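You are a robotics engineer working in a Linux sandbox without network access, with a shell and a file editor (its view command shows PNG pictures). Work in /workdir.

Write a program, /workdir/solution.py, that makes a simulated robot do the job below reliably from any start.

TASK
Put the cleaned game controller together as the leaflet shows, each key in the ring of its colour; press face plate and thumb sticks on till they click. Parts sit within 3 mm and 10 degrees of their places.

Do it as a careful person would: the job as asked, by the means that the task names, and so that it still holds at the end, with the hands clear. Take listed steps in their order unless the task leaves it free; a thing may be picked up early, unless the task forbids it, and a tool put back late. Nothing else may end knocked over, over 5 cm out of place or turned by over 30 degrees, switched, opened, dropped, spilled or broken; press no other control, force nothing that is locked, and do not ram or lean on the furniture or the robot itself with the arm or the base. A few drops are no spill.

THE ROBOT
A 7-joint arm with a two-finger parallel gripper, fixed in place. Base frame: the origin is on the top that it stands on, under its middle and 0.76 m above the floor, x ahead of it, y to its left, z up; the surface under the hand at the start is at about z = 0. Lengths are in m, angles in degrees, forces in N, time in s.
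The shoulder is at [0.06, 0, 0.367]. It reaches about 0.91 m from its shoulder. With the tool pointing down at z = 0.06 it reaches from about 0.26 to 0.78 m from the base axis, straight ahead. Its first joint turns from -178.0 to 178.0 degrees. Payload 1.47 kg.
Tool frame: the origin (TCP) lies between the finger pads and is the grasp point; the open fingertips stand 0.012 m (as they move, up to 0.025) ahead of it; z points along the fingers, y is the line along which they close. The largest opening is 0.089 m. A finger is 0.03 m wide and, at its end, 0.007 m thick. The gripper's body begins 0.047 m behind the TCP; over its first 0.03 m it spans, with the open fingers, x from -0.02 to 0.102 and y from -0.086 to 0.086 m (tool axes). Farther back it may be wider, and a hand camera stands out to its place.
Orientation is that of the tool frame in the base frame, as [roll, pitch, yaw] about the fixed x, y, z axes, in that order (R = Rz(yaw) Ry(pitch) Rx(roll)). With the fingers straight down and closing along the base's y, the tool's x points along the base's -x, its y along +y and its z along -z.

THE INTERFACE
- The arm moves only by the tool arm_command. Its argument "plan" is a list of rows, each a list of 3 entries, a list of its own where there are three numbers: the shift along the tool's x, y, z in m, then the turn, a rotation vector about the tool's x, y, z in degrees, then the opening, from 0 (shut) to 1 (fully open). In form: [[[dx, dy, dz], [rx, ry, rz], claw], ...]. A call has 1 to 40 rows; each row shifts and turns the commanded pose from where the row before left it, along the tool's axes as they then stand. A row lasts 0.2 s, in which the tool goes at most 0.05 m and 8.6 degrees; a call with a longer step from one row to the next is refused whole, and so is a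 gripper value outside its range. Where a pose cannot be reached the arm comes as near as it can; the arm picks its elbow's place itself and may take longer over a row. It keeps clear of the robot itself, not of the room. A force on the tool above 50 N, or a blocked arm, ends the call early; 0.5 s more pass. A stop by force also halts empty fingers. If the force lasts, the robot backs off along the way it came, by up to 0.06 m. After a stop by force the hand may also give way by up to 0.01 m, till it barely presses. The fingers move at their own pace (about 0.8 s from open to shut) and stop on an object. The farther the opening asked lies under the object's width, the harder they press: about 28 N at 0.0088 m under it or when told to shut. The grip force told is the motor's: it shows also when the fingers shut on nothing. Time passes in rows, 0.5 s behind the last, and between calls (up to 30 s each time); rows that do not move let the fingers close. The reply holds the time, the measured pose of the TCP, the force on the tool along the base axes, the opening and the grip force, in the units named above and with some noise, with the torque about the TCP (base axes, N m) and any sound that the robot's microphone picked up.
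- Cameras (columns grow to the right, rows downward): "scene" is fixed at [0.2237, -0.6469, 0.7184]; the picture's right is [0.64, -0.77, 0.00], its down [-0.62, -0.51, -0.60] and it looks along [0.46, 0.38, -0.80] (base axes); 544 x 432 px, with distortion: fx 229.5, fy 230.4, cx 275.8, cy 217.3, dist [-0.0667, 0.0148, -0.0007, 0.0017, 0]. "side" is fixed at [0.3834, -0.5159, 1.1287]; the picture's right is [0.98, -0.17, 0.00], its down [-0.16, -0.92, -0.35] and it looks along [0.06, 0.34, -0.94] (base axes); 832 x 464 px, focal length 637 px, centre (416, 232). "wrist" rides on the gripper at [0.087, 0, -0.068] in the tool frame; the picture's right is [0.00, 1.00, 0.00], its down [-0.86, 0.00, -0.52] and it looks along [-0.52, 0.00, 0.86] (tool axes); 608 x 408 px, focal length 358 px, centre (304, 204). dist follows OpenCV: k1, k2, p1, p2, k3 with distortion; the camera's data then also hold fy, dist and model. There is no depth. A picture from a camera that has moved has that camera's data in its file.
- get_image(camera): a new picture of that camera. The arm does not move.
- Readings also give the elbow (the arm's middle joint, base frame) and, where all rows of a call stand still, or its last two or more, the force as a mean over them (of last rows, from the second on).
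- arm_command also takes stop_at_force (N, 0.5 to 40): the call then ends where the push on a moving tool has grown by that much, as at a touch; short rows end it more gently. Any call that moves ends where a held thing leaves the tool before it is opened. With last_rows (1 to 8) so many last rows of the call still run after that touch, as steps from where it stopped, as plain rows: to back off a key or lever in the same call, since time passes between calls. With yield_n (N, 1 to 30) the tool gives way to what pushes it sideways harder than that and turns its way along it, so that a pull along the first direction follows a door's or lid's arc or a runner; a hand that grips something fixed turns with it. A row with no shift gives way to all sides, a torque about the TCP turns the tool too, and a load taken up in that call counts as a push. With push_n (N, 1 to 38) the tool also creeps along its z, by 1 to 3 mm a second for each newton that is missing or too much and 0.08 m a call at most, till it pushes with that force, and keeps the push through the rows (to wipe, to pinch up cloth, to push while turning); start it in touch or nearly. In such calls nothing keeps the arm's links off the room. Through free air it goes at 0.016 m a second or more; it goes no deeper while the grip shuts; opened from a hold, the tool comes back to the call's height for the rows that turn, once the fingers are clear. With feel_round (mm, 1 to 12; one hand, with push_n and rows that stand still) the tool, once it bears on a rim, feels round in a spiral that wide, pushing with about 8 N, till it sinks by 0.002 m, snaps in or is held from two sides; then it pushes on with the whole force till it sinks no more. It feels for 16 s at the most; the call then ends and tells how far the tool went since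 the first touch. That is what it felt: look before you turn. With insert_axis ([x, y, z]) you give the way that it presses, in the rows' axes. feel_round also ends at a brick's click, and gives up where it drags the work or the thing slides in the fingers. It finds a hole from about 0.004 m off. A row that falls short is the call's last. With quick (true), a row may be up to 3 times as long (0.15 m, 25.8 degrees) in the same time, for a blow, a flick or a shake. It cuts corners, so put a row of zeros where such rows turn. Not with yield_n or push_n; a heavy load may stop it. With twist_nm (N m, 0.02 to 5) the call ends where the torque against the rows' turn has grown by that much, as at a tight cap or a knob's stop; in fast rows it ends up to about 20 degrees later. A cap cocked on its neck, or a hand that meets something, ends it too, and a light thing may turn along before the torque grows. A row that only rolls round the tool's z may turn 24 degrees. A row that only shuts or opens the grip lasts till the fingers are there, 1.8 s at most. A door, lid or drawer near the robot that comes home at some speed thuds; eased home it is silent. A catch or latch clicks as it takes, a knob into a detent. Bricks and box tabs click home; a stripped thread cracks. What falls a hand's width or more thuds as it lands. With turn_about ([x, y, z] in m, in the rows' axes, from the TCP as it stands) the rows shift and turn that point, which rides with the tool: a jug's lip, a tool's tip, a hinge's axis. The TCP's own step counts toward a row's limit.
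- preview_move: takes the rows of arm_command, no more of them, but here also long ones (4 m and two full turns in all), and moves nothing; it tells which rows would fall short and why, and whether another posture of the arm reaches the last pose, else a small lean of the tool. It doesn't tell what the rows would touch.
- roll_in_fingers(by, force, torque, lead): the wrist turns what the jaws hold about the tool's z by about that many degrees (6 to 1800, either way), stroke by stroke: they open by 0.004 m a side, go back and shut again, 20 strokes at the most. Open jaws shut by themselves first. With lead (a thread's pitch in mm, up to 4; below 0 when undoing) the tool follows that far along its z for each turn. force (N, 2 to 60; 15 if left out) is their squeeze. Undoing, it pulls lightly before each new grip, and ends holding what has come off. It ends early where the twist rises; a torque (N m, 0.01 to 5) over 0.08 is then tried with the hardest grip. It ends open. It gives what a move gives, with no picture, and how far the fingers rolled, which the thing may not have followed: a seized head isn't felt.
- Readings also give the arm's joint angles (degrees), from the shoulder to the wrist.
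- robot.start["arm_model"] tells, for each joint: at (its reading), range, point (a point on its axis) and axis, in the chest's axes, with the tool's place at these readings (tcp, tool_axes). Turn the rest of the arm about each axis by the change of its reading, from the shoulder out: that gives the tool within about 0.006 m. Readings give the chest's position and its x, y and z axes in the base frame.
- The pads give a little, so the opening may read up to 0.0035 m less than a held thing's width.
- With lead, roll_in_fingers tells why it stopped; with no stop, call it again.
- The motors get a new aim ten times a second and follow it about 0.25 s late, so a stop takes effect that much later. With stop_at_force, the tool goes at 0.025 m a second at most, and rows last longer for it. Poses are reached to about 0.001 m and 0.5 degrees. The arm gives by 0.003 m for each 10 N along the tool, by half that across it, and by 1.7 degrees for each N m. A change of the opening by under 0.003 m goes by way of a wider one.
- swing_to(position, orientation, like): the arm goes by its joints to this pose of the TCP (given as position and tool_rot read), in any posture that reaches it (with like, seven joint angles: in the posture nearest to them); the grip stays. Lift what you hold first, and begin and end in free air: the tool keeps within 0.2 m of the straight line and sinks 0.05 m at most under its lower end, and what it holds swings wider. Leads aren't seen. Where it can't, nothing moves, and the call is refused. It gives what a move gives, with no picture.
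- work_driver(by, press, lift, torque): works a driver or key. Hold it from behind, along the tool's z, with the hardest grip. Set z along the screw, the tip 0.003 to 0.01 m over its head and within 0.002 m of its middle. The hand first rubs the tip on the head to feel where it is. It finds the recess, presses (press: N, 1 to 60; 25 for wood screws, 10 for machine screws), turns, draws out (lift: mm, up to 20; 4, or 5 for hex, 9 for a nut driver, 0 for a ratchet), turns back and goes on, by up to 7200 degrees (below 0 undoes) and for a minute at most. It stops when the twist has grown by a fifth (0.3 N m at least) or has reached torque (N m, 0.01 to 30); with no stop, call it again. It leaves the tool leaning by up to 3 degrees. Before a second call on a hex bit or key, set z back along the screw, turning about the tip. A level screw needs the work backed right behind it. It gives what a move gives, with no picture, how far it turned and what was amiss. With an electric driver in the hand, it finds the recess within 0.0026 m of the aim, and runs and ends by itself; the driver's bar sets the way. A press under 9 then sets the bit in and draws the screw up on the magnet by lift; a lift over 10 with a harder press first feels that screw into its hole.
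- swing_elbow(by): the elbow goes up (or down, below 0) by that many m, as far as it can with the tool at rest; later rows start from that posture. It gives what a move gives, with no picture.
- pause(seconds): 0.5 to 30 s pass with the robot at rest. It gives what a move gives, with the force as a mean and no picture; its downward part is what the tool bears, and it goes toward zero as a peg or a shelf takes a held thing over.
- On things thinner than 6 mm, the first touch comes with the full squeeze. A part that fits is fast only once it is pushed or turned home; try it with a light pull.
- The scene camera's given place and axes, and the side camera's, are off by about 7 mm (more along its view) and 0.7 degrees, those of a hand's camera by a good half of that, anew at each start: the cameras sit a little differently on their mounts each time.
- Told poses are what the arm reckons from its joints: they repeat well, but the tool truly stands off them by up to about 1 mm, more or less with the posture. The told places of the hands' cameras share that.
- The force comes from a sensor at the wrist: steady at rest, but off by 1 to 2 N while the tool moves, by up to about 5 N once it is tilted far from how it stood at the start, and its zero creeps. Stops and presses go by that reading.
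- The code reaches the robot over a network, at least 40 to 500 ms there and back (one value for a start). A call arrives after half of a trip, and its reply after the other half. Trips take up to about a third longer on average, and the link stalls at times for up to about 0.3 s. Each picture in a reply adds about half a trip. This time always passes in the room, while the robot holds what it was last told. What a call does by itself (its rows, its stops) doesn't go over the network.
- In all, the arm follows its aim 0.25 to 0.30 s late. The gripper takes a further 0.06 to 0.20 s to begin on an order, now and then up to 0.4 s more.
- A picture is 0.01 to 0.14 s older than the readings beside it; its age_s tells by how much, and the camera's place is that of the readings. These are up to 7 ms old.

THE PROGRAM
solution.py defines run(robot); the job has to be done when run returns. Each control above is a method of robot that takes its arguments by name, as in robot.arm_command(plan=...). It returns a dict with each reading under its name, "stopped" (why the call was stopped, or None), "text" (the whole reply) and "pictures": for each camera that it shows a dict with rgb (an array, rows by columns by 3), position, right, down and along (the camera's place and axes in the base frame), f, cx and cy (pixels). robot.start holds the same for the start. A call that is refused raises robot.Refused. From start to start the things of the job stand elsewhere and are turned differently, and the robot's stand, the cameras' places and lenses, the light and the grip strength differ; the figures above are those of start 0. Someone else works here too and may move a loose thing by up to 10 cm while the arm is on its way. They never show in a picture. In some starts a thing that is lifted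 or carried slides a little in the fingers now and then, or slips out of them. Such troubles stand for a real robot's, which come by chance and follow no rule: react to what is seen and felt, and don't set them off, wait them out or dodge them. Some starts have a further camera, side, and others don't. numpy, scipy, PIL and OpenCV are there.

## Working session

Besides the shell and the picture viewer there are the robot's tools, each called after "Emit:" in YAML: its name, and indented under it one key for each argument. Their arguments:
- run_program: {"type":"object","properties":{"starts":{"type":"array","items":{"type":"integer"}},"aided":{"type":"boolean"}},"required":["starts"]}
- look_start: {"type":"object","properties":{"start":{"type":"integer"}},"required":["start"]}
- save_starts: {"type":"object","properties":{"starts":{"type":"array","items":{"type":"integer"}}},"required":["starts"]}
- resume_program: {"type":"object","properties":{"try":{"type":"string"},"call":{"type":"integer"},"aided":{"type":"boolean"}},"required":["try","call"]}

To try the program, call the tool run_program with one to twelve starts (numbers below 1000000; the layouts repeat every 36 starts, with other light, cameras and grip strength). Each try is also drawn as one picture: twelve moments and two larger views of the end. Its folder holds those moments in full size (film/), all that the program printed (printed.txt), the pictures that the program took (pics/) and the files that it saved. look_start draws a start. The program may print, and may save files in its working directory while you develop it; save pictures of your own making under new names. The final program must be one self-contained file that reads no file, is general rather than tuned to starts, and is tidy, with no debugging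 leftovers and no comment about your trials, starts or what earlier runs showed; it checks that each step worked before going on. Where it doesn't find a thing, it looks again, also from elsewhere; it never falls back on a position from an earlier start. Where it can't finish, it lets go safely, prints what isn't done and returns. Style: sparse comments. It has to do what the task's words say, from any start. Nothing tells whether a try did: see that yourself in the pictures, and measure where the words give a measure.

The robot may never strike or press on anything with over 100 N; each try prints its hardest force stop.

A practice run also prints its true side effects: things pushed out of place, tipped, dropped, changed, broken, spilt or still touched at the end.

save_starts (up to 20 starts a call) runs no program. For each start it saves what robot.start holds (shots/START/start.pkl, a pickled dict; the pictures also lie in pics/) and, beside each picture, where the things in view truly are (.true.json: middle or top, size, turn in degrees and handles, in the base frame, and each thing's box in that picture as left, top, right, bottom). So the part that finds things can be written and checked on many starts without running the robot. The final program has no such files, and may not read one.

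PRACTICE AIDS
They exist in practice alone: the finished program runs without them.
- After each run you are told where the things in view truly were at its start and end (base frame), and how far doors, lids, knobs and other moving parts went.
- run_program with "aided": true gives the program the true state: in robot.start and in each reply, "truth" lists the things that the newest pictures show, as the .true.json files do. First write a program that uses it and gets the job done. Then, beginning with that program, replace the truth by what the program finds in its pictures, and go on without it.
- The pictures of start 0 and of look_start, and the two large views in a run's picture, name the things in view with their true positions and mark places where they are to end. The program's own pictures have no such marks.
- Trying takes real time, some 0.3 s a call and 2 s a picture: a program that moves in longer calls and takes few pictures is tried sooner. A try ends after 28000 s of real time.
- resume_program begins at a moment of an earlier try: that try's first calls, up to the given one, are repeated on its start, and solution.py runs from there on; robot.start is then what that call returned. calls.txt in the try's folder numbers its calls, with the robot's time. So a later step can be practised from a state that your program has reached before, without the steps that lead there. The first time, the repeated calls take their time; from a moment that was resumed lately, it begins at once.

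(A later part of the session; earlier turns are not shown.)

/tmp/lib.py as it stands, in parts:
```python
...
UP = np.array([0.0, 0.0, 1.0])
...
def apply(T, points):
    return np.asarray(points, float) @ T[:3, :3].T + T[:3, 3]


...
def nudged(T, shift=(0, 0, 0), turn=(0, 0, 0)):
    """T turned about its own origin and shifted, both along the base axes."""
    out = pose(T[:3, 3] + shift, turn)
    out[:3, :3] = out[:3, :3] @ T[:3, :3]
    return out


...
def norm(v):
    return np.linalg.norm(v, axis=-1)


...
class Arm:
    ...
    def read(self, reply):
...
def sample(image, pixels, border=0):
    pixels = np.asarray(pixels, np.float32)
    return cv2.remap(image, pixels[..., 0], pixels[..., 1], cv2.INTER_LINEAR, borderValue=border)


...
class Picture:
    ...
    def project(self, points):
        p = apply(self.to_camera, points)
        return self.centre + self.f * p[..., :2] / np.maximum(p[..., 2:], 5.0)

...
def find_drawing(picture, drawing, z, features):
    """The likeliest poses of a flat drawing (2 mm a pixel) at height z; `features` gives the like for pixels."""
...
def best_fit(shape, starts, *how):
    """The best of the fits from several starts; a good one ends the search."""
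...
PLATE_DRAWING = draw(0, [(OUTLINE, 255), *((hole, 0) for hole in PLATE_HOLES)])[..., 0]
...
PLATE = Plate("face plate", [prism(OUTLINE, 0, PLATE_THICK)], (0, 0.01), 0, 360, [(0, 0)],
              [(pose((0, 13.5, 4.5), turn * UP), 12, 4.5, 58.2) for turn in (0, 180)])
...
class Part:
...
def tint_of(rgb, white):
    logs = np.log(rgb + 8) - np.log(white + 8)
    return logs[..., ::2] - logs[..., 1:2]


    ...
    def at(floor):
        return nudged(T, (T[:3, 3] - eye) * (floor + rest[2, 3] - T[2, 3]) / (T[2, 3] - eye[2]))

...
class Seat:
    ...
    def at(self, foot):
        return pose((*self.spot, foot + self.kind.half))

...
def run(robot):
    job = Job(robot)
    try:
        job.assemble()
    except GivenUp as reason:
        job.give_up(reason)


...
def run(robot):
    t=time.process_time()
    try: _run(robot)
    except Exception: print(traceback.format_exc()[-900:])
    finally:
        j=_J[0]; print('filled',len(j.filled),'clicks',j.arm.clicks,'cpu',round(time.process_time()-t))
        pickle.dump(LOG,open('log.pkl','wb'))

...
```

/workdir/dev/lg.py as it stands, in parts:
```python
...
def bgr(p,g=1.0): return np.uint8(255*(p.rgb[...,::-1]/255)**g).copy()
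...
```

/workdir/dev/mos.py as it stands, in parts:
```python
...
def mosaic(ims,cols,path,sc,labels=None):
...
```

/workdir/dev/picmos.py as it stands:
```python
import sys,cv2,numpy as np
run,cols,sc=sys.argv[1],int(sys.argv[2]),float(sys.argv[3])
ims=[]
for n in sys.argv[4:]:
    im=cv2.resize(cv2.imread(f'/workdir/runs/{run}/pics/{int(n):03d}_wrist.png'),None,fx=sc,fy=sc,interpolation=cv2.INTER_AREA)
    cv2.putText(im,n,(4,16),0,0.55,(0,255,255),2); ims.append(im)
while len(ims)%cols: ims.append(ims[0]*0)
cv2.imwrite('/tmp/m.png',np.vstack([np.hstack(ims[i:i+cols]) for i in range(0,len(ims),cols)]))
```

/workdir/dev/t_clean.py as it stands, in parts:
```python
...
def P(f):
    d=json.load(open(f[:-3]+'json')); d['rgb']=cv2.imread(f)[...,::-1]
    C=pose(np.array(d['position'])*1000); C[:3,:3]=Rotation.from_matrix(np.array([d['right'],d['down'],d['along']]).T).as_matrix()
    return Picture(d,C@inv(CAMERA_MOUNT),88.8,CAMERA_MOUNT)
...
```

View /tmp/m.png

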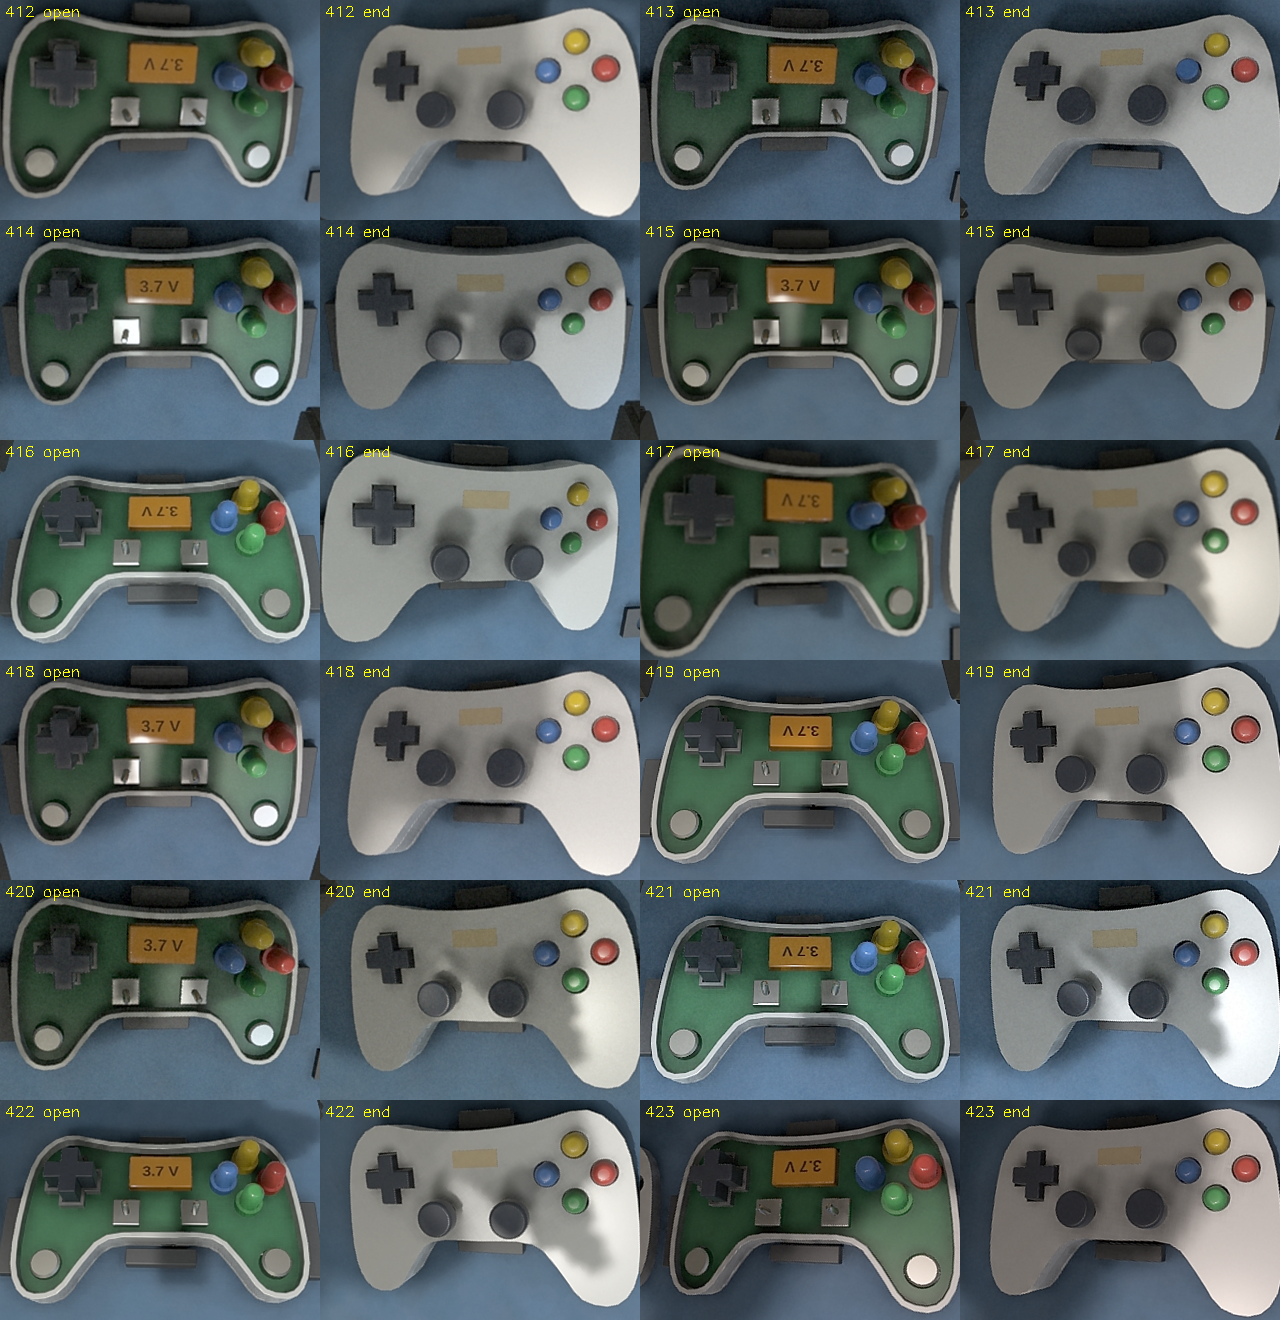

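Emit:
run_program:
  starts: [424,425,426,427,428,429,430,431,432,433,434,435]

```text
start 424: the program ran to its end; ended at 710 s after 397 calls; force stops 0; side effects: none; picture: runs/074_start424/film.png
truly, at the start (base frame, m): 
truly, at the end (base frame, m): 
truly, parts that move: right bench drawer slides from 0 (shut) to 310 (open) mm: 0 at the start, 0 to 0 on the way, 0 at the end; kitchen scale tare button slides from 0 (shut) to 2 (open) mm: -0 at the start, -0 to -0 on the way, -0 at the end

start 425: the program ran to its end; ended at 587 s after 327 calls; force stops 0; side effects: none; picture: runs/074_start425/film.png
truly, at the start (base frame, m): rumble motor middle [0.451, -0.325, 0.013], turned -116.0 degrees; rumble motor middle [0.377, -0.41, 0.007], turned 103.0 degrees; orange battery middle [0.555, -0.279, 0.013], turned 45.0 degrees; yellow push key middle [0.429, -0.364, 0.01], turned -71.0 degrees; red push key middle [0.587, -0.196, 0.016], turned 93.0 degrees; green push key middle [0.539, -0.471, 0.01], turned -94.0 degrees; blue push key middle [0.284, -0.307, 0.01], turned 28.0 degrees; cross key middle [0.599, -0.235, 0.016], turned -45.0 degrees; face plate middle [0.256, 0.011, 0.011], turned -45.0 degrees; thumb stick middle [0.508, -0.271, 0.018], turned -45.0 degrees; thumb stick middle [0.493, -0.368, 0.018], turned -112.0 degrees; controller shell middle [0.384, -0.118, 0.022], turned -45.0 degrees; blue work mat middle [0.389, -0.113, 0.008], turned -45.0 degrees
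truly, at the end (base frame, m): 
truly, parts that move: kitchen scale tare button slides from 0 (shut) to 2 (open) mm: -0 at the start, -0 to -0 on the way, -0 at the end; right bench drawer slides from 0 (shut) to 310 (open) mm: 0 at the start, 0 to 0 on the way, 0 at the end; left bench drawer slides from 0 (shut) to 310 (open) mm: 0 at the start, 0 to 0 on the way, 0 at the end

start 426: the program ran to its end; ended at 742 s after 356 calls; force stops 0; side effects: none; picture: runs/074_start426/film.png
truly, at the start (base frame, m): 
truly, at the end (base frame, m): 
truly, parts that move: right bench drawer slides from 0 (shut) to 310 (open) mm: 0 at the start, 0 to 0 on the way, 0 at the end; kitchen scale tare button slides from 0 (shut) to 2 (open) mm: -0 at the start, -0 to -0 on the way, -0 at the end

start 427: the program ran to its end; ended at 735 s after 349 calls; force stops 0; side effects: none; picture: runs/074_start427/film.png
truly, at the start (base frame, m): rumble motor middle [0.57, -0.301, 0.013], turned -66.0 degrees; rumble motor middle [0.664, -0.165, 0.013], turned 106.0 degrees; orange battery middle [0.523, -0.338, 0.007], turned -71.0 degrees; yellow push key middle [0.616, -0.259, 0.016], turned -42.0 degrees; red push key middle [0.625, -0.175, 0.016], turned -175.0 degrees; green push key middle [0.496, -0.275, 0.01], turned 156.0 degrees; blue push key middle [0.579, -0.204, 0.016], turned 69.0 degrees; cross key middle [0.453, -0.353, 0.01], turned 167.0 degrees; face plate middle [0.326, 0.082, 0.011], turned -45.0 degrees; thumb stick middle [0.539, -0.26, 0.018], turned 142.0 degrees; thumb stick middle [0.633, -0.131, 0.018], turned -45.0 degrees; controller shell middle [0.455, -0.047, 0.022],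 turned -45.0 degrees; blue work mat middle [0.46, -0.042, 0.008], turned -45.0 degrees
truly, at the end (base frame, m): 
truly, parts that move: kitchen scale tare button slides from 0 (shut) to 2 (open) mm: -0 at the start, -0 to -0 on the way, -0 at the end

start 428: the program ran to its end; ended at 542 s after 317 calls; force stops 0; side effects: none; picture: runs/074_start428/film.png
truly, at the start (base frame, m): rumble motor middle [0.704, -0.152, 0.013], turned -43.0 degrees; rumble motor middle [0.49, -0.336, 0.007], turned 48.0 degrees; orange battery middle [0.462, -0.288, 0.007], turned -179.0 degrees; yellow push key middle [0.633, -0.214, 0.016], turned 178.0 degrees; red push key middle [0.346, -0.013, 0.016], turned -35.0 degrees; green push key middle [0.618, -0.293, 0.016], turned -45.0 degrees; blue push key middle [0.667, -0.265, 0.016], turned 147.0 degrees; cross key middle [0.725, -0.187, 0.016], turned 158.0 degrees; face plate middle [0.355, 0.109, 0.011], turned 141.0 degrees; thumb stick middle [0.633, -0.131, 0.018], turned -45.0 degrees; thumb stick middle [0.396, -0.291, 0.012], turned -1.0 degrees; controller shell middle [0.491, -0.082, 0.022], turned -45.0 degrees; blue work mat middle [0.495, -0.078, 0.008], turned -45.0 degrees; right bench drawer middle [0.593, -0.454, -0.127], slid to 0.0 (shut 0.0, open 0.31)
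truly, at the end (base frame, m): 
truly, parts that move: right bench drawer slides from 0 (shut) to 310 (open) mm: 0 at the start, 0 to 0 on the way, 0 at the end; kitchen scale tare button slides from 0 (shut) to 2 (open) mm: -0 at the start, -0 to -0 on the way, -0 at the end; left bench drawer slides from 0 (shut) to 310 (open) mm: 0 at the start, 0 to 0 on the way, 0 at the end

start 429: the program ran to its end; ended at 625 s after 328 calls; force stops 0; side effects: none; picture: runs/074_start429/film.png
truly, at the start (base frame, m): 
truly, at the end (base frame, m): rumble motor middle [0.409, -0.111, 0.017], turned 0.0 degrees; rumble motor middle [0.32, -0.023, 0.017], turned -26.0 degrees; orange battery middle [0.403, -0.029, 0.017], turned 135.0 degrees; yellow push key middle [0.443, -0.059, 0.028], turned -73.0 degrees; red push key middle [0.443, -0.078, 0.028], turned 50.0 degrees; green push key middle [0.424, -0.078, 0.028], turned 155.0 degrees; blue push key middle [0.424, -0.059, 0.028], turned 108.0 degrees; cross key middle [0.363, 0.002, 0.028], turned -135.0 degrees; face plate middle [0.385, -0.047, 0.029], turned -45.0 degrees; thumb stick middle [0.398, -0.061, 0.036], turned 61.0 degrees; thumb stick middle [0.371, -0.034, 0.036], turned 78.0 degrees; controller shell middle [0.385, -0.047, 0.022], turned -45.0 degrees; blue work mat middle [0.389, -0.042, 0.008], turned -45.0 degrees; measuring jug middle [0.552, 0.127, 0.073], turned -35.0 degrees; kitchen scale tare button middle [0.71, -0.146, 0.019], slid to -0.0 (shut 0.0, open 0.002); kitchen scale middle [0.732, -0.046, 0.009], turned -45.0 degrees
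truly, parts that move: right bench drawer slides from 0 (shut) to 310 (open) mm: 0 at the start, 0 to 0 on the way, 0 at the end; kitchen scale tare button slides from 0 (shut) to 2 (open) mm: -0 at the start, -0 to -0 on the way, -0 at the end; left bench drawer slides from 0 (shut) to 310 (open) mm: 0 at the start, 0 to 0 on the way, 0 at the end

start 430: the program ran to its end; ended at 838 s after 419 calls; force stops 0; side effects: none; picture: runs/074_start430/film.png
truly, at the start (base frame, m): 
truly, at the end (base frame, m): 
truly, parts that move: right bench drawer slides from 0 (shut) to 310 (open) mm: 0 at the start, 0 to 0 on the way, 0 at the end; kitchen scale tare button slides from 0 (shut) to 2 (open) mm: -0 at the start, -0 to -0 on the way, -0 at the end

start 431: the program ran to its end; ended at 748 s after 414 calls; force stops 0; side effects: none; picture: runs/074_start431/film.png
truly, at the start (base frame, m): 
truly, at the end (base frame, m): rumble motor middle [0.406, -0.184, 0.017], turned -44.0 degrees; rumble motor middle [0.319, -0.095, 0.017], turned -57.0 degrees; orange battery middle [0.401, -0.101, 0.017], turned 134.0 degrees; yellow push key middle [0.441, -0.132, 0.028], turned -113.0 degrees; red push key middle [0.441, -0.151, 0.028], turned -147.0 degrees; green push key middle [0.422, -0.151, 0.028], turned 44.0 degrees; blue push key middle [0.422, -0.132, 0.028], turned -120.0 degrees; cross key middle [0.362, -0.07, 0.028], turned 134.0 degrees; face plate middle [0.383, -0.119, 0.029], turned -46.0 degrees; thumb stick middle [0.37, -0.106, 0.036], turned -161.0 degrees; thumb stick middle [0.396, -0.133, 0.036], turned 114.0 degrees; controller shell middle [0.383, -0.119, 0.022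], turned -46.0 degrees; blue work mat middle [0.389, -0.113, 0.008], turned -45.0 degrees; kitchen scale tare button middle [0.71, -0.216, 0.019], slid to -0.0 (shut 0.0, open 0.002); measuring jug middle [0.552, 0.057, 0.073], turned -35.0 degrees; kitchen scale middle [0.732, -0.117, 0.009], turned -45.0 degrees
truly, parts that move: right bench drawer slides from 0 (shut) to 310 (open) mm: 0 at the start, 0 to 0 on the way, 0 at the end; kitchen scale tare button slides from 0 (shut) to 2 (open) mm: -0 at the start, -0 to -0 on the way, -0 at the end; left bench drawer slides from 0 (shut) to 310 (open) mm: 0 at the start, 0 to 0 on the way, 0 at the end

start 432: the program ran to its end; ended at 728 s after 378 calls; force stops 0; side effects: none; picture: runs/074_start432/film.png
truly, at the start (base frame, m): rumble motor middle [0.274, -0.212, 0.007], turned -74.0 degrees; rumble motor middle [0.434, -0.219, 0.013], turned -41.0 degrees; orange battery middle [0.52, -0.173, 0.013], turned 45.0 degrees; yellow push key middle [0.442, -0.338, 0.01], turned 103.0 degrees; red push key middle [0.491, -0.209, 0.016], turned -60.0 degrees; green push key middle [0.413, -0.319, 0.01], turned -33.0 degrees; blue push key middle [0.423, -0.168, 0.016], turned -45.0 degrees; cross key middle [0.474, -0.256, 0.016], turned 115.0 degrees; face plate middle [0.22, 0.117, 0.011], turned -45.0 degrees; thumb stick middle [0.571, -0.125, 0.018], turned 170.0 degrees; thumb stick middle [0.498, -0.144, 0.018], turned 75.0 degrees
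truly, at the end (base frame, m): rumble motor middle [0.374, -0.076, 0.017], turned -163.0 degrees; rumble motor middle [0.287, 0.013, 0.017], turned 49.0 degrees; orange battery middle [0.369, 0.006, 0.017], turned 134.0 degrees; yellow push key middle [0.409, -0.024, 0.028], turned 131.0 degrees; red push key middle [0.409, -0.043, 0.028], turned 122.0 degrees; green push key middle [0.39, -0.043, 0.028], turned 16.0 degrees; blue push key middle [0.39, -0.024, 0.028], turned 132.0 degrees; cross key middle [0.33, 0.038, 0.028], turned 44.0 degrees; face plate middle [0.351, -0.012, 0.029], turned -46.0 degrees; thumb stick middle [0.364, -0.026, 0.036], turned 2.0 degrees; thumb stick middle [0.337, 0.002, 0.036], turned 17.0 degrees; controller shell middle [0.351, -0.012, 0.022], turned -46.0 degrees; blue work mat middle [0.354, -0.007, 0.008], turned -45.0 degrees; measuring jug middle [0.516, 0.163, 0.073], turned -35.0 degrees; kitchen scale tare button middle [0.675, -0.11, 0.019], slid to -0.0 (shut 0.0, open 0.002); kitchen scale middle [0.697, -0.01, 0.009], turned -45.0 degrees
truly, parts that move: kitchen scale tare button slides from 0 (shut) to 2 (open) mm: -0 at the start, -0 to -0 on the way, -0 at the end

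start 433: the program ran to its end; ended at 640 s after 341 calls; force stops 0; side effects: none; picture: runs/074_start433/film.png
truly, at the start (base frame, m): 
truly, at the end (base frame, m): rumble motor middle [0.515, -0.145, 0.017], turned 110.0 degrees; rumble motor middle [0.424, -0.061, 0.017], turned -52.0 degrees; orange battery middle [0.506, -0.063, 0.017], turned 137.0 degrees; yellow push key middle [0.548, -0.091, 0.028], turned -21.0 degrees; red push key middle [0.549, -0.111, 0.028], turned -150.0 degrees; green push key middle [0.53, -0.111, 0.028], turned -160.0 degrees; blue push key middle [0.529, -0.092, 0.028], turned -130.0 degrees; cross key middle [0.465, -0.034, 0.028], turned -132.0 degrees; face plate middle [0.489, -0.082, 0.029], turned -42.0 degrees; thumb stick middle [0.475, -0.069, 0.036], turned 90.0 degrees; thumb stick middle [0.503, -0.095, 0.036], turned -66.0 degrees; controller shell middle [0.489, -0.082, 0.022], turned -42.0 degrees; blue work mat middle [0.495, -0.078, 0.008], turned -45.0 degrees; measuring jug middle [0.658, 0.092, 0.073], turned -35.0 degrees; kitchen scale middle [0.838, -0.081, 0.009], turned -45.0 degrees; controller leaflet middle [0.884, -0.389, 0.133], turned -45.0 degrees
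truly, parts that move: right bench drawer slides from 0 (shut) to 310 (open) mm: 0 at the start, 0 to 0 on the way, 0 at the end; kitchen scale tare button slides from 0 (shut) to 2 (open) mm: -0 at the start, -0 to -0 on the way, -0 at the end; left bench drawer slides from 0 (shut) to 310 (open) mm: 0 at the start, 0 to 0 on the way, 0 at the end

start 434: the program ran to its end; ended at 786 s after 432 calls; force stops 0; side effects: none; picture: runs/074_start434/film.png
truly, at the start (base frame, m): 
truly, at the end (base frame, m): 
truly, parts that move: right bench drawer slides from 0 (shut) to 310 (open) mm: 0 at the start, 0 to 0 on the way, 0 at the end; kitchen scale tare button slides from 0 (shut) to 2 (open) mm: -0 at the start, -0 to -0 on the way, -0 at the end; left bench drawer slides from 0 (shut) to 310 (open) mm: 0 at the start, 0 to 0 on the way, 0 at the end

start 435: the program ran to its end; ended at 671 s after 361 calls; force stops 0; side effects: none; picture: runs/074_start435/film.png
truly, at the start (base frame, m): rumble motor middle [0.307, -0.205, 0.007], turned 32.0 degrees; rumble motor middle [0.516, -0.275, 0.007], turned 63.0 degrees; orange battery middle [0.557, -0.267, 0.011], turned -42.0 degrees; yellow push key middle [0.608, -0.287, 0.01], turned 4.0 degrees; red push key middle [0.648, -0.084, 0.016], turned -162.0 degrees; green push key middle [0.342, -0.138, 0.01], turned -105.0 degrees; blue push key middle [0.465, -0.218, 0.01], turned 105.0 degrees; cross key middle [0.566, -0.195, 0.016], turned 161.0 degrees; face plate middle [0.291, 0.117, 0.011], turned -45.0 degrees; thumb stick middle [0.617, -0.157, 0.018], turned 126.0 degrees; thumb stick middle [0.678, -0.118, 0.018], turned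 143.0 degrees; controller shell middle [0.42, -0.011, 0.022], turned -45.0 degrees; blue work mat middle [0.424, -0.007, 0.008], turned -45.0 degrees; controller leaflet middle [0.813, -0.318, 0.133], turned -45.0 degrees; kitchen scale tare button middle [0.745, -0.11, 0.019], slid to -0.0 (shut 0.0, open 0.002)
truly, at the end (base frame, m): 
truly, parts that move: kitchen scale tare button slides from 0 (shut) to 2 (open) mm: -0 at the start, -0 to -0 on the way, -0 at the end
```

```bash
cd /workdir/dev && python t_clean.py 074
```

```text
074_start424 0.83 357_wrist.png ''
074_start425 0.85 287_wrist.png ''
074_start426 0.88 316_wrist.png ''
074_start427 0.88 305_wrist.png ''
074_start428 0.85 271_wrist.png ''
074_start429 0.87 268_wrist.png ''
074_start430 0.82 374_wrist.png ''
074_start431 0.89 372_wrist.png ''
074_start432 0.85 320_wrist.png ''
074_start433 0.87 290_wrist.png ''
074_start434 0.86 384_wrist.png ''
074_start435 0.85 287_wrist.png ''
```

View /tmp/m.png

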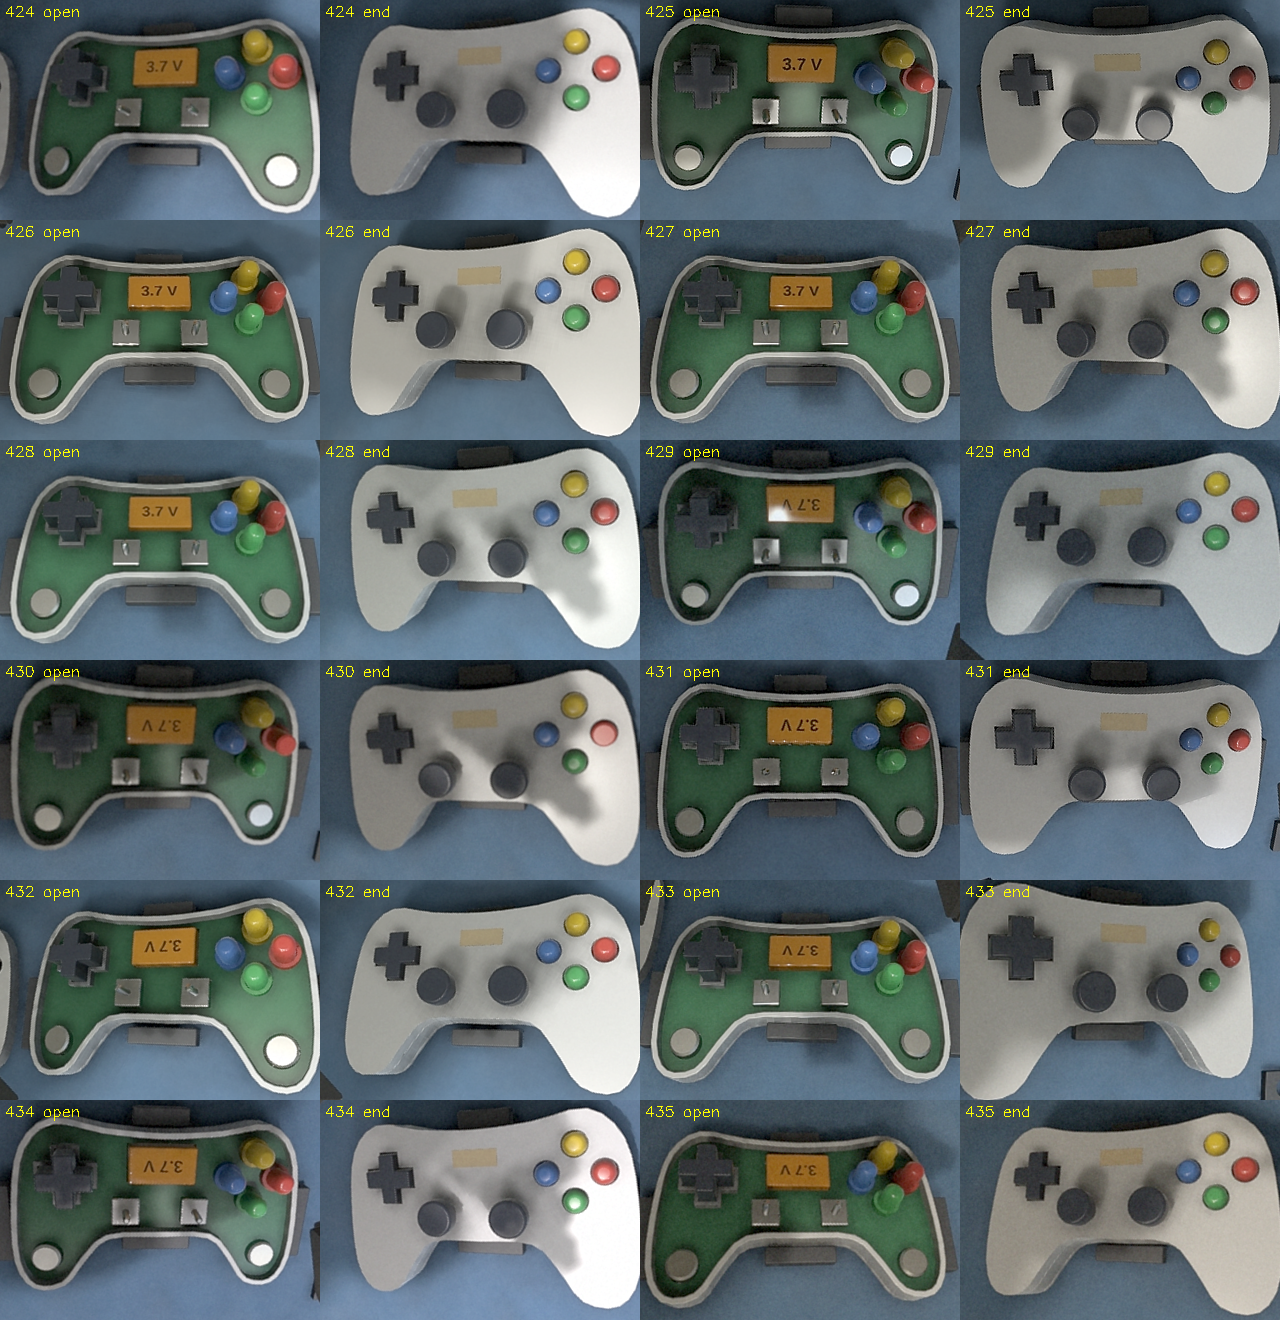

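```bash
cd /workdir && ls runs/074_start430/pics | grep wrist.png | sed 's/_.*//' | tr '\n' ' '; python - <<'E'
import cv2,numpy as np,glob
fs=sorted(glob.glob('/workdir/runs/074_start430/pics/*_wrist.png'))
ims=[]
for f in fs:
    im=cv2.imread(f); b,g,r=np.float32(cv2.GaussianBlur(im,(0,0),2)).transpose(2,0,1)+8
    s=cv2.GaussianBlur(np.float32((r/g>1.75)&(g/b<1.45)&(r>50)),(0,0),4); _,m,_,at=cv2.minMaxLoc(s)
    if m<0.55: continue
    c=cv2.getRectSubPix(im,(64,64),(float(at[0]),float(at[1]))); c=cv2.resize(np.uint8(255*(c/255)**0.7),(150,150),interpolation=cv2.INTER_CUBIC)
    cv2.putText(c,f.split('/')[-1][:3],(2,12),0,0.45,(0,255,255),1); ims.append(c)
print(len(ims))
while len(ims)%10: ims.append(ims[0]*0)
cv2.imwrite('/tmp/m.png',np.vstack([np.hstack(ims[i:i+10]) for i in range(0,len(ims),10)]))
E
```

```text
000 005 007 010 012 015 017 020 022 026 028 031 034 037 040 043 047 054 064 068 070 072 076 084 093 097 100 102 107 122 125 128 134 143 147 150 156 159 165 175 178 180 185 190 195 206 209 214 217 221 228 240 242 244 246 250 264 266 272 289 291 296 301 310 314 316 318 320 324 330 335 345 348 350 352 356 361 370 372 374 376 379 384 396 399 401 404 410 416 429 432 435 439 442 448 461 463 465 469 65
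```

View /tmp/m.png

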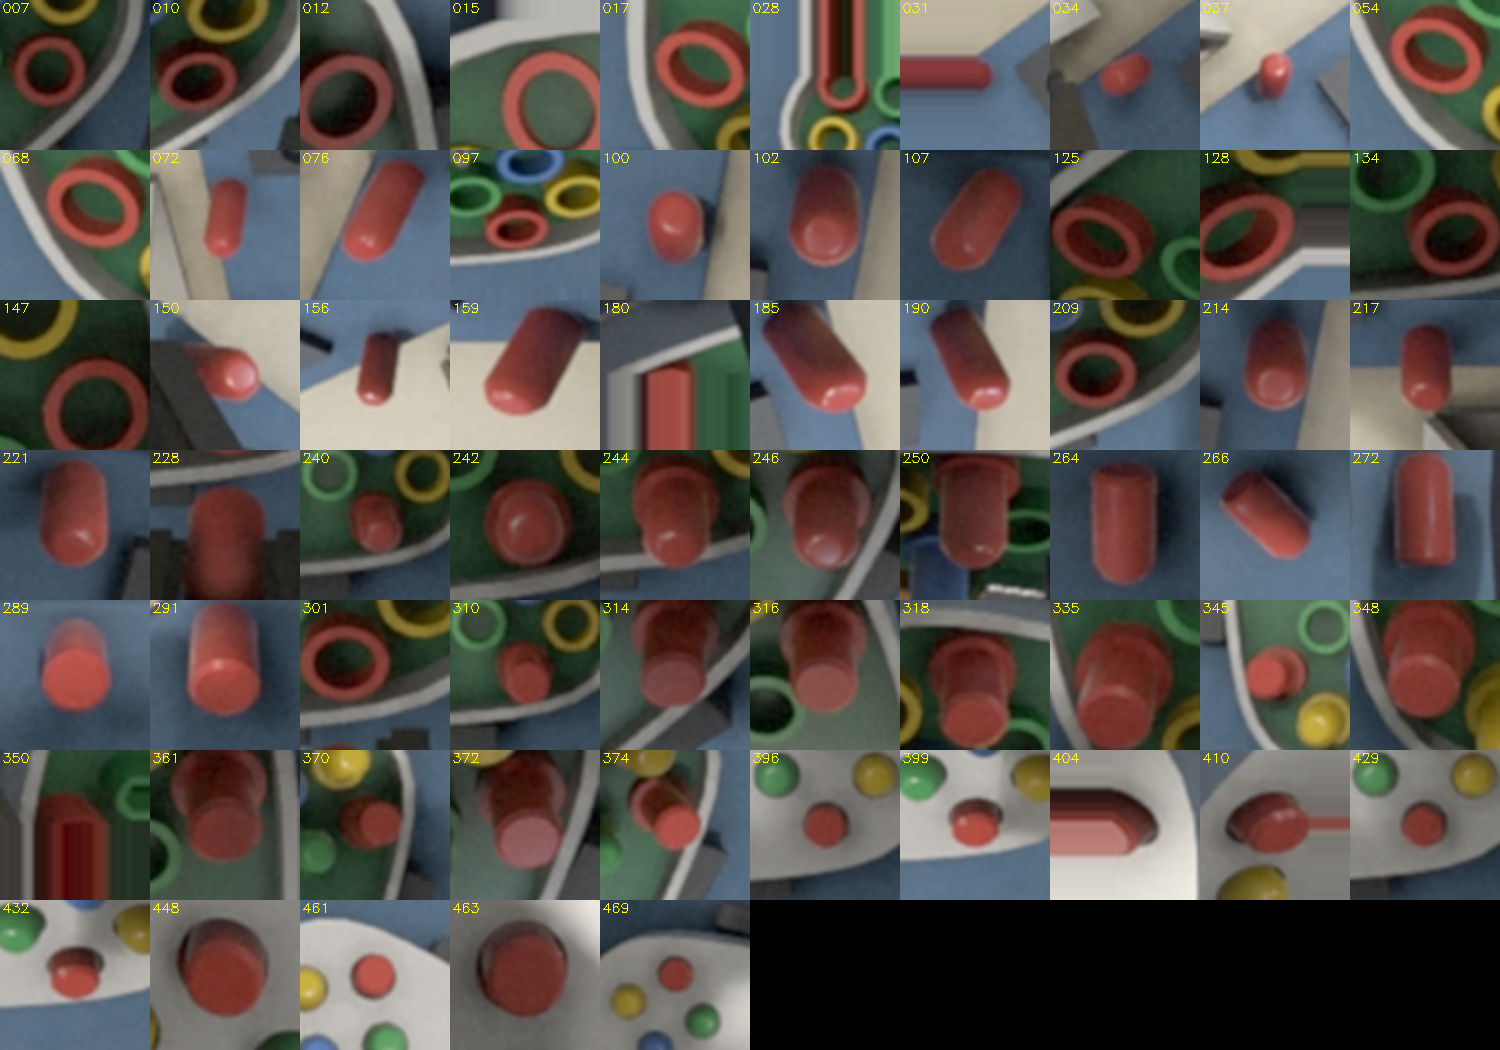

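```bash
cd /workdir && sed -n 195,232p runs/074_start430/calls.txt | tr '\n' ';'; cd dev && cat > t_tops.py <<'E'
exec(open('t_clean.py').read().split("ims,ls=[],[]")[0])
ims,ls=[],[]
for d in sorted(sum((glob.glob('/workdir/runs/'+a+'*') for a in sys.argv[1:]),[])):
    fs=sorted(glob.glob(d+'/pics/*_wrist.png'),key=lambda f:int(f.split('/')[-1].split('_')[0])); run=d.split('/')[-1]
    p=P(fs[-2]); w=np.float32(np.exp(-(norm(tint_of(cv2.GaussianBlur(p.rgb,(0,0),1),np.ones(3)*150))/0.25)**2)*~p.fingers)
    tops=find_drawing(p,PLATE_DRAWING,33,lambda px:sample(w,px).clip(0.1))
    T,s=best_fit(PLATE,[nudged(T,-4.5*UP) for T in tops],[p],(15,15,15,3,3,9),(9,6,4,3,2,1.5,1.5))
    c=p.project(apply(T,(50,19,8))); x=p.project(apply(T,(60,19,8)))-c
    A=cv2.getRotationMatrix2D(tuple(map(float,c)),np.degrees(np.arctan2(x[1],x[0])),42/norm(x)); A[:,2]+=(105,105)-c
    ims.append(cv2.warpAffine(bgr(p,0.9),A,(210,210),flags=cv2.INTER_CUBIC)); ls.append(run[-3:])
mosaic(ims,7 if len(ims)>12 else 6,'/tmp/m.png',1,ls)
E
python t_tops.py 070 073 074
```

```text
195 381.4 s arm_command;196 384.6 s arm_command;197 387.7 s arm_command;198 388.9 s arm_command;199 390.5 s arm_command;200 392.1 s arm_command;201 394.2 s arm_command;202 395.7 s swing_to;203 397.1 s swing_to;204 397.3 s get_image;205 398.8 s swing_to;206 399.0 s get_image;207 400.9 s swing_to;208 401.1 s get_image;209 403.4 s swing_to;210 403.6 s get_image;211 418.9 s arm_command;212 421.8 s swing_to;213 422.1 s get_image;214 425.8 s arm_command;215 427.5 s arm_command;216 429.5 s arm_command;217 434.7 s swing_to;218 435.7 s swing_to;219 441.2 s arm_command;220 442.7 s arm_command;221 444.9 s arm_command;222 446.5 s swing_to;223 448.1 s swing_to;224 449.8 s swing_to;225 451.9 s arm_command;226 452.1 s get_image;227 454.5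 s swing_to;228 454.7 s get_image;229 460.0 s arm_command;230 462.2 s swing_to;231 464.1 s swing_to;232 465.7 s swing_to;
```

View /tmp/m.png

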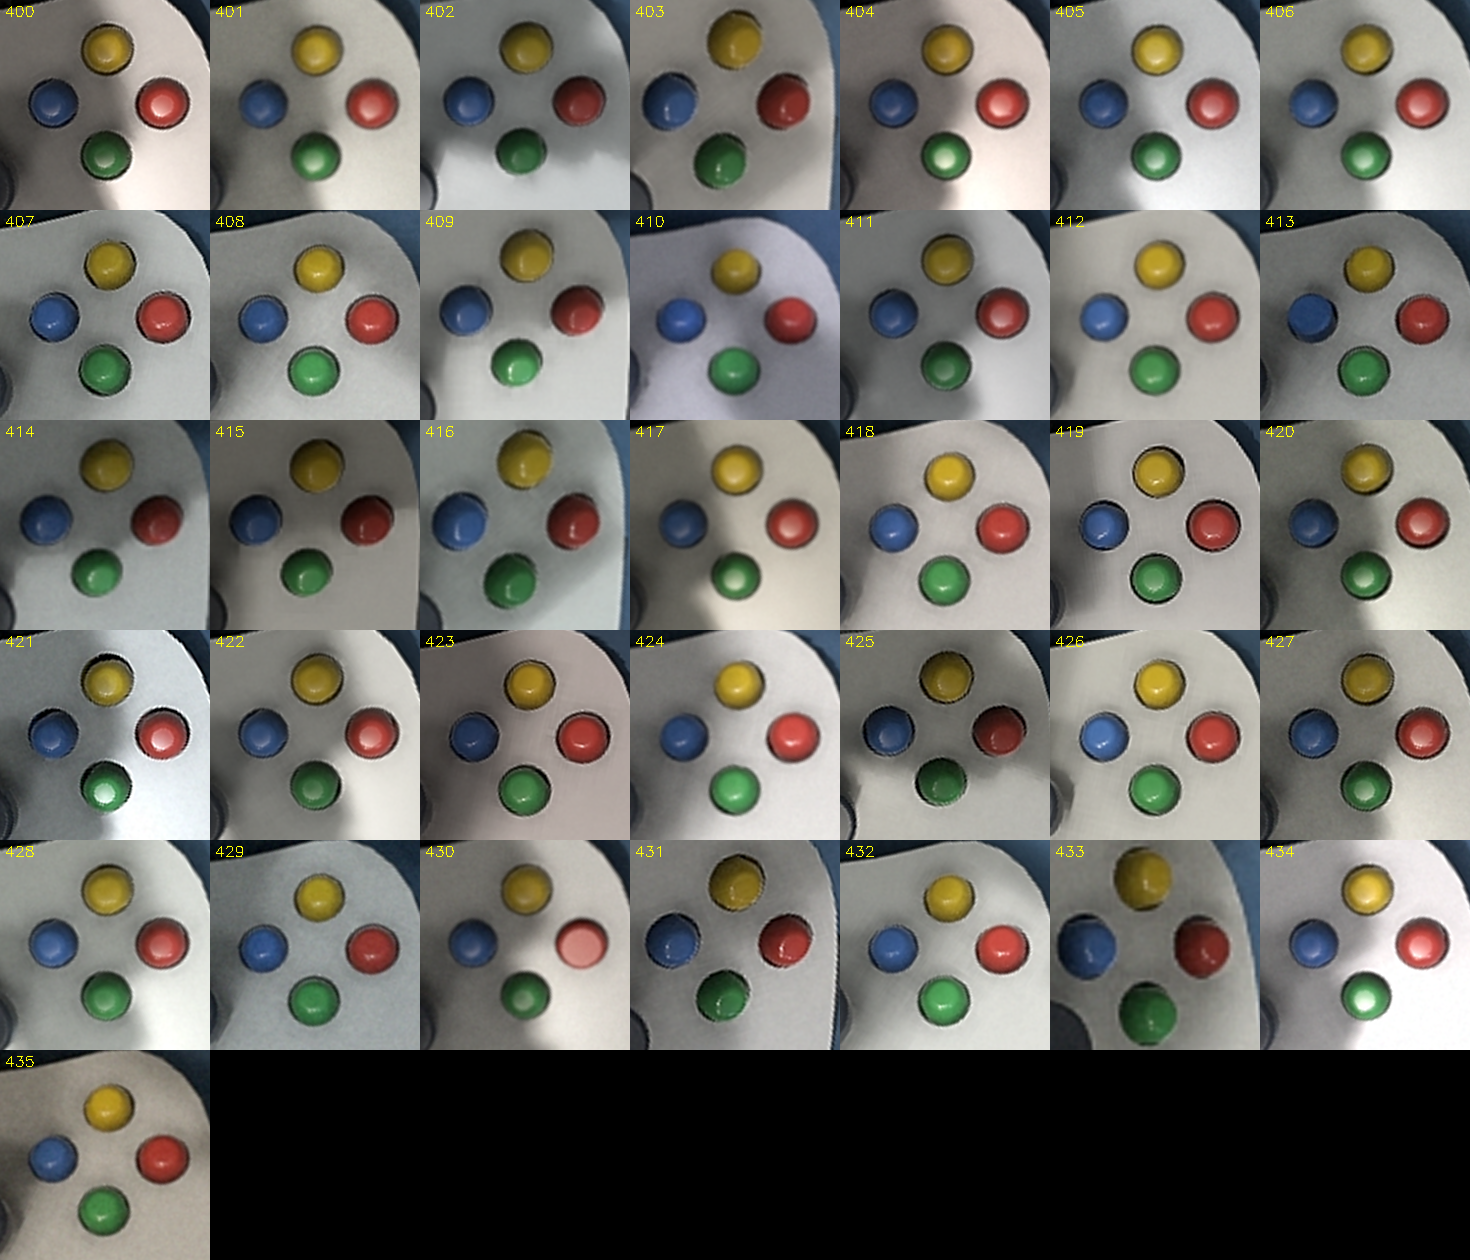

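```bash
cd /workdir/dev && python t_tops.py 049 051 054 055 && cp /tmp/m.png /tmp/m2.png; python t_tops.py 058 059 060 && cp /tmp/m.png /tmp/m3.png; cd ..; ls runs/073_start413/pics | grep wrist.png | sed 's/_.*//' | tr '\n' ' '; python dev/picmos.py 073_start413 6 0.42 $(ls runs/073_start413/pics | grep wrist.png | sed 's/_.*//' | awk '$1>150 && $1<300')
```

```text
000 005 007 010 012 015 017 020 022 026 028 032 035 039 042 045 050 057 070 074 077 081 085 099 111 113 117 121 126 133 142 145 148 153 156 163 173 176 181 184 189 200 202 205 207 211 223 226 233 248 250 256 272 275 279 285 293 296 299 303 306 311 321 324 326 328 331 337 345 348 351 353 357 362 371 375 377 379 385 399 407 410 412 415 418 424 436 438 442 444 449 454 467 470 472 474 
```

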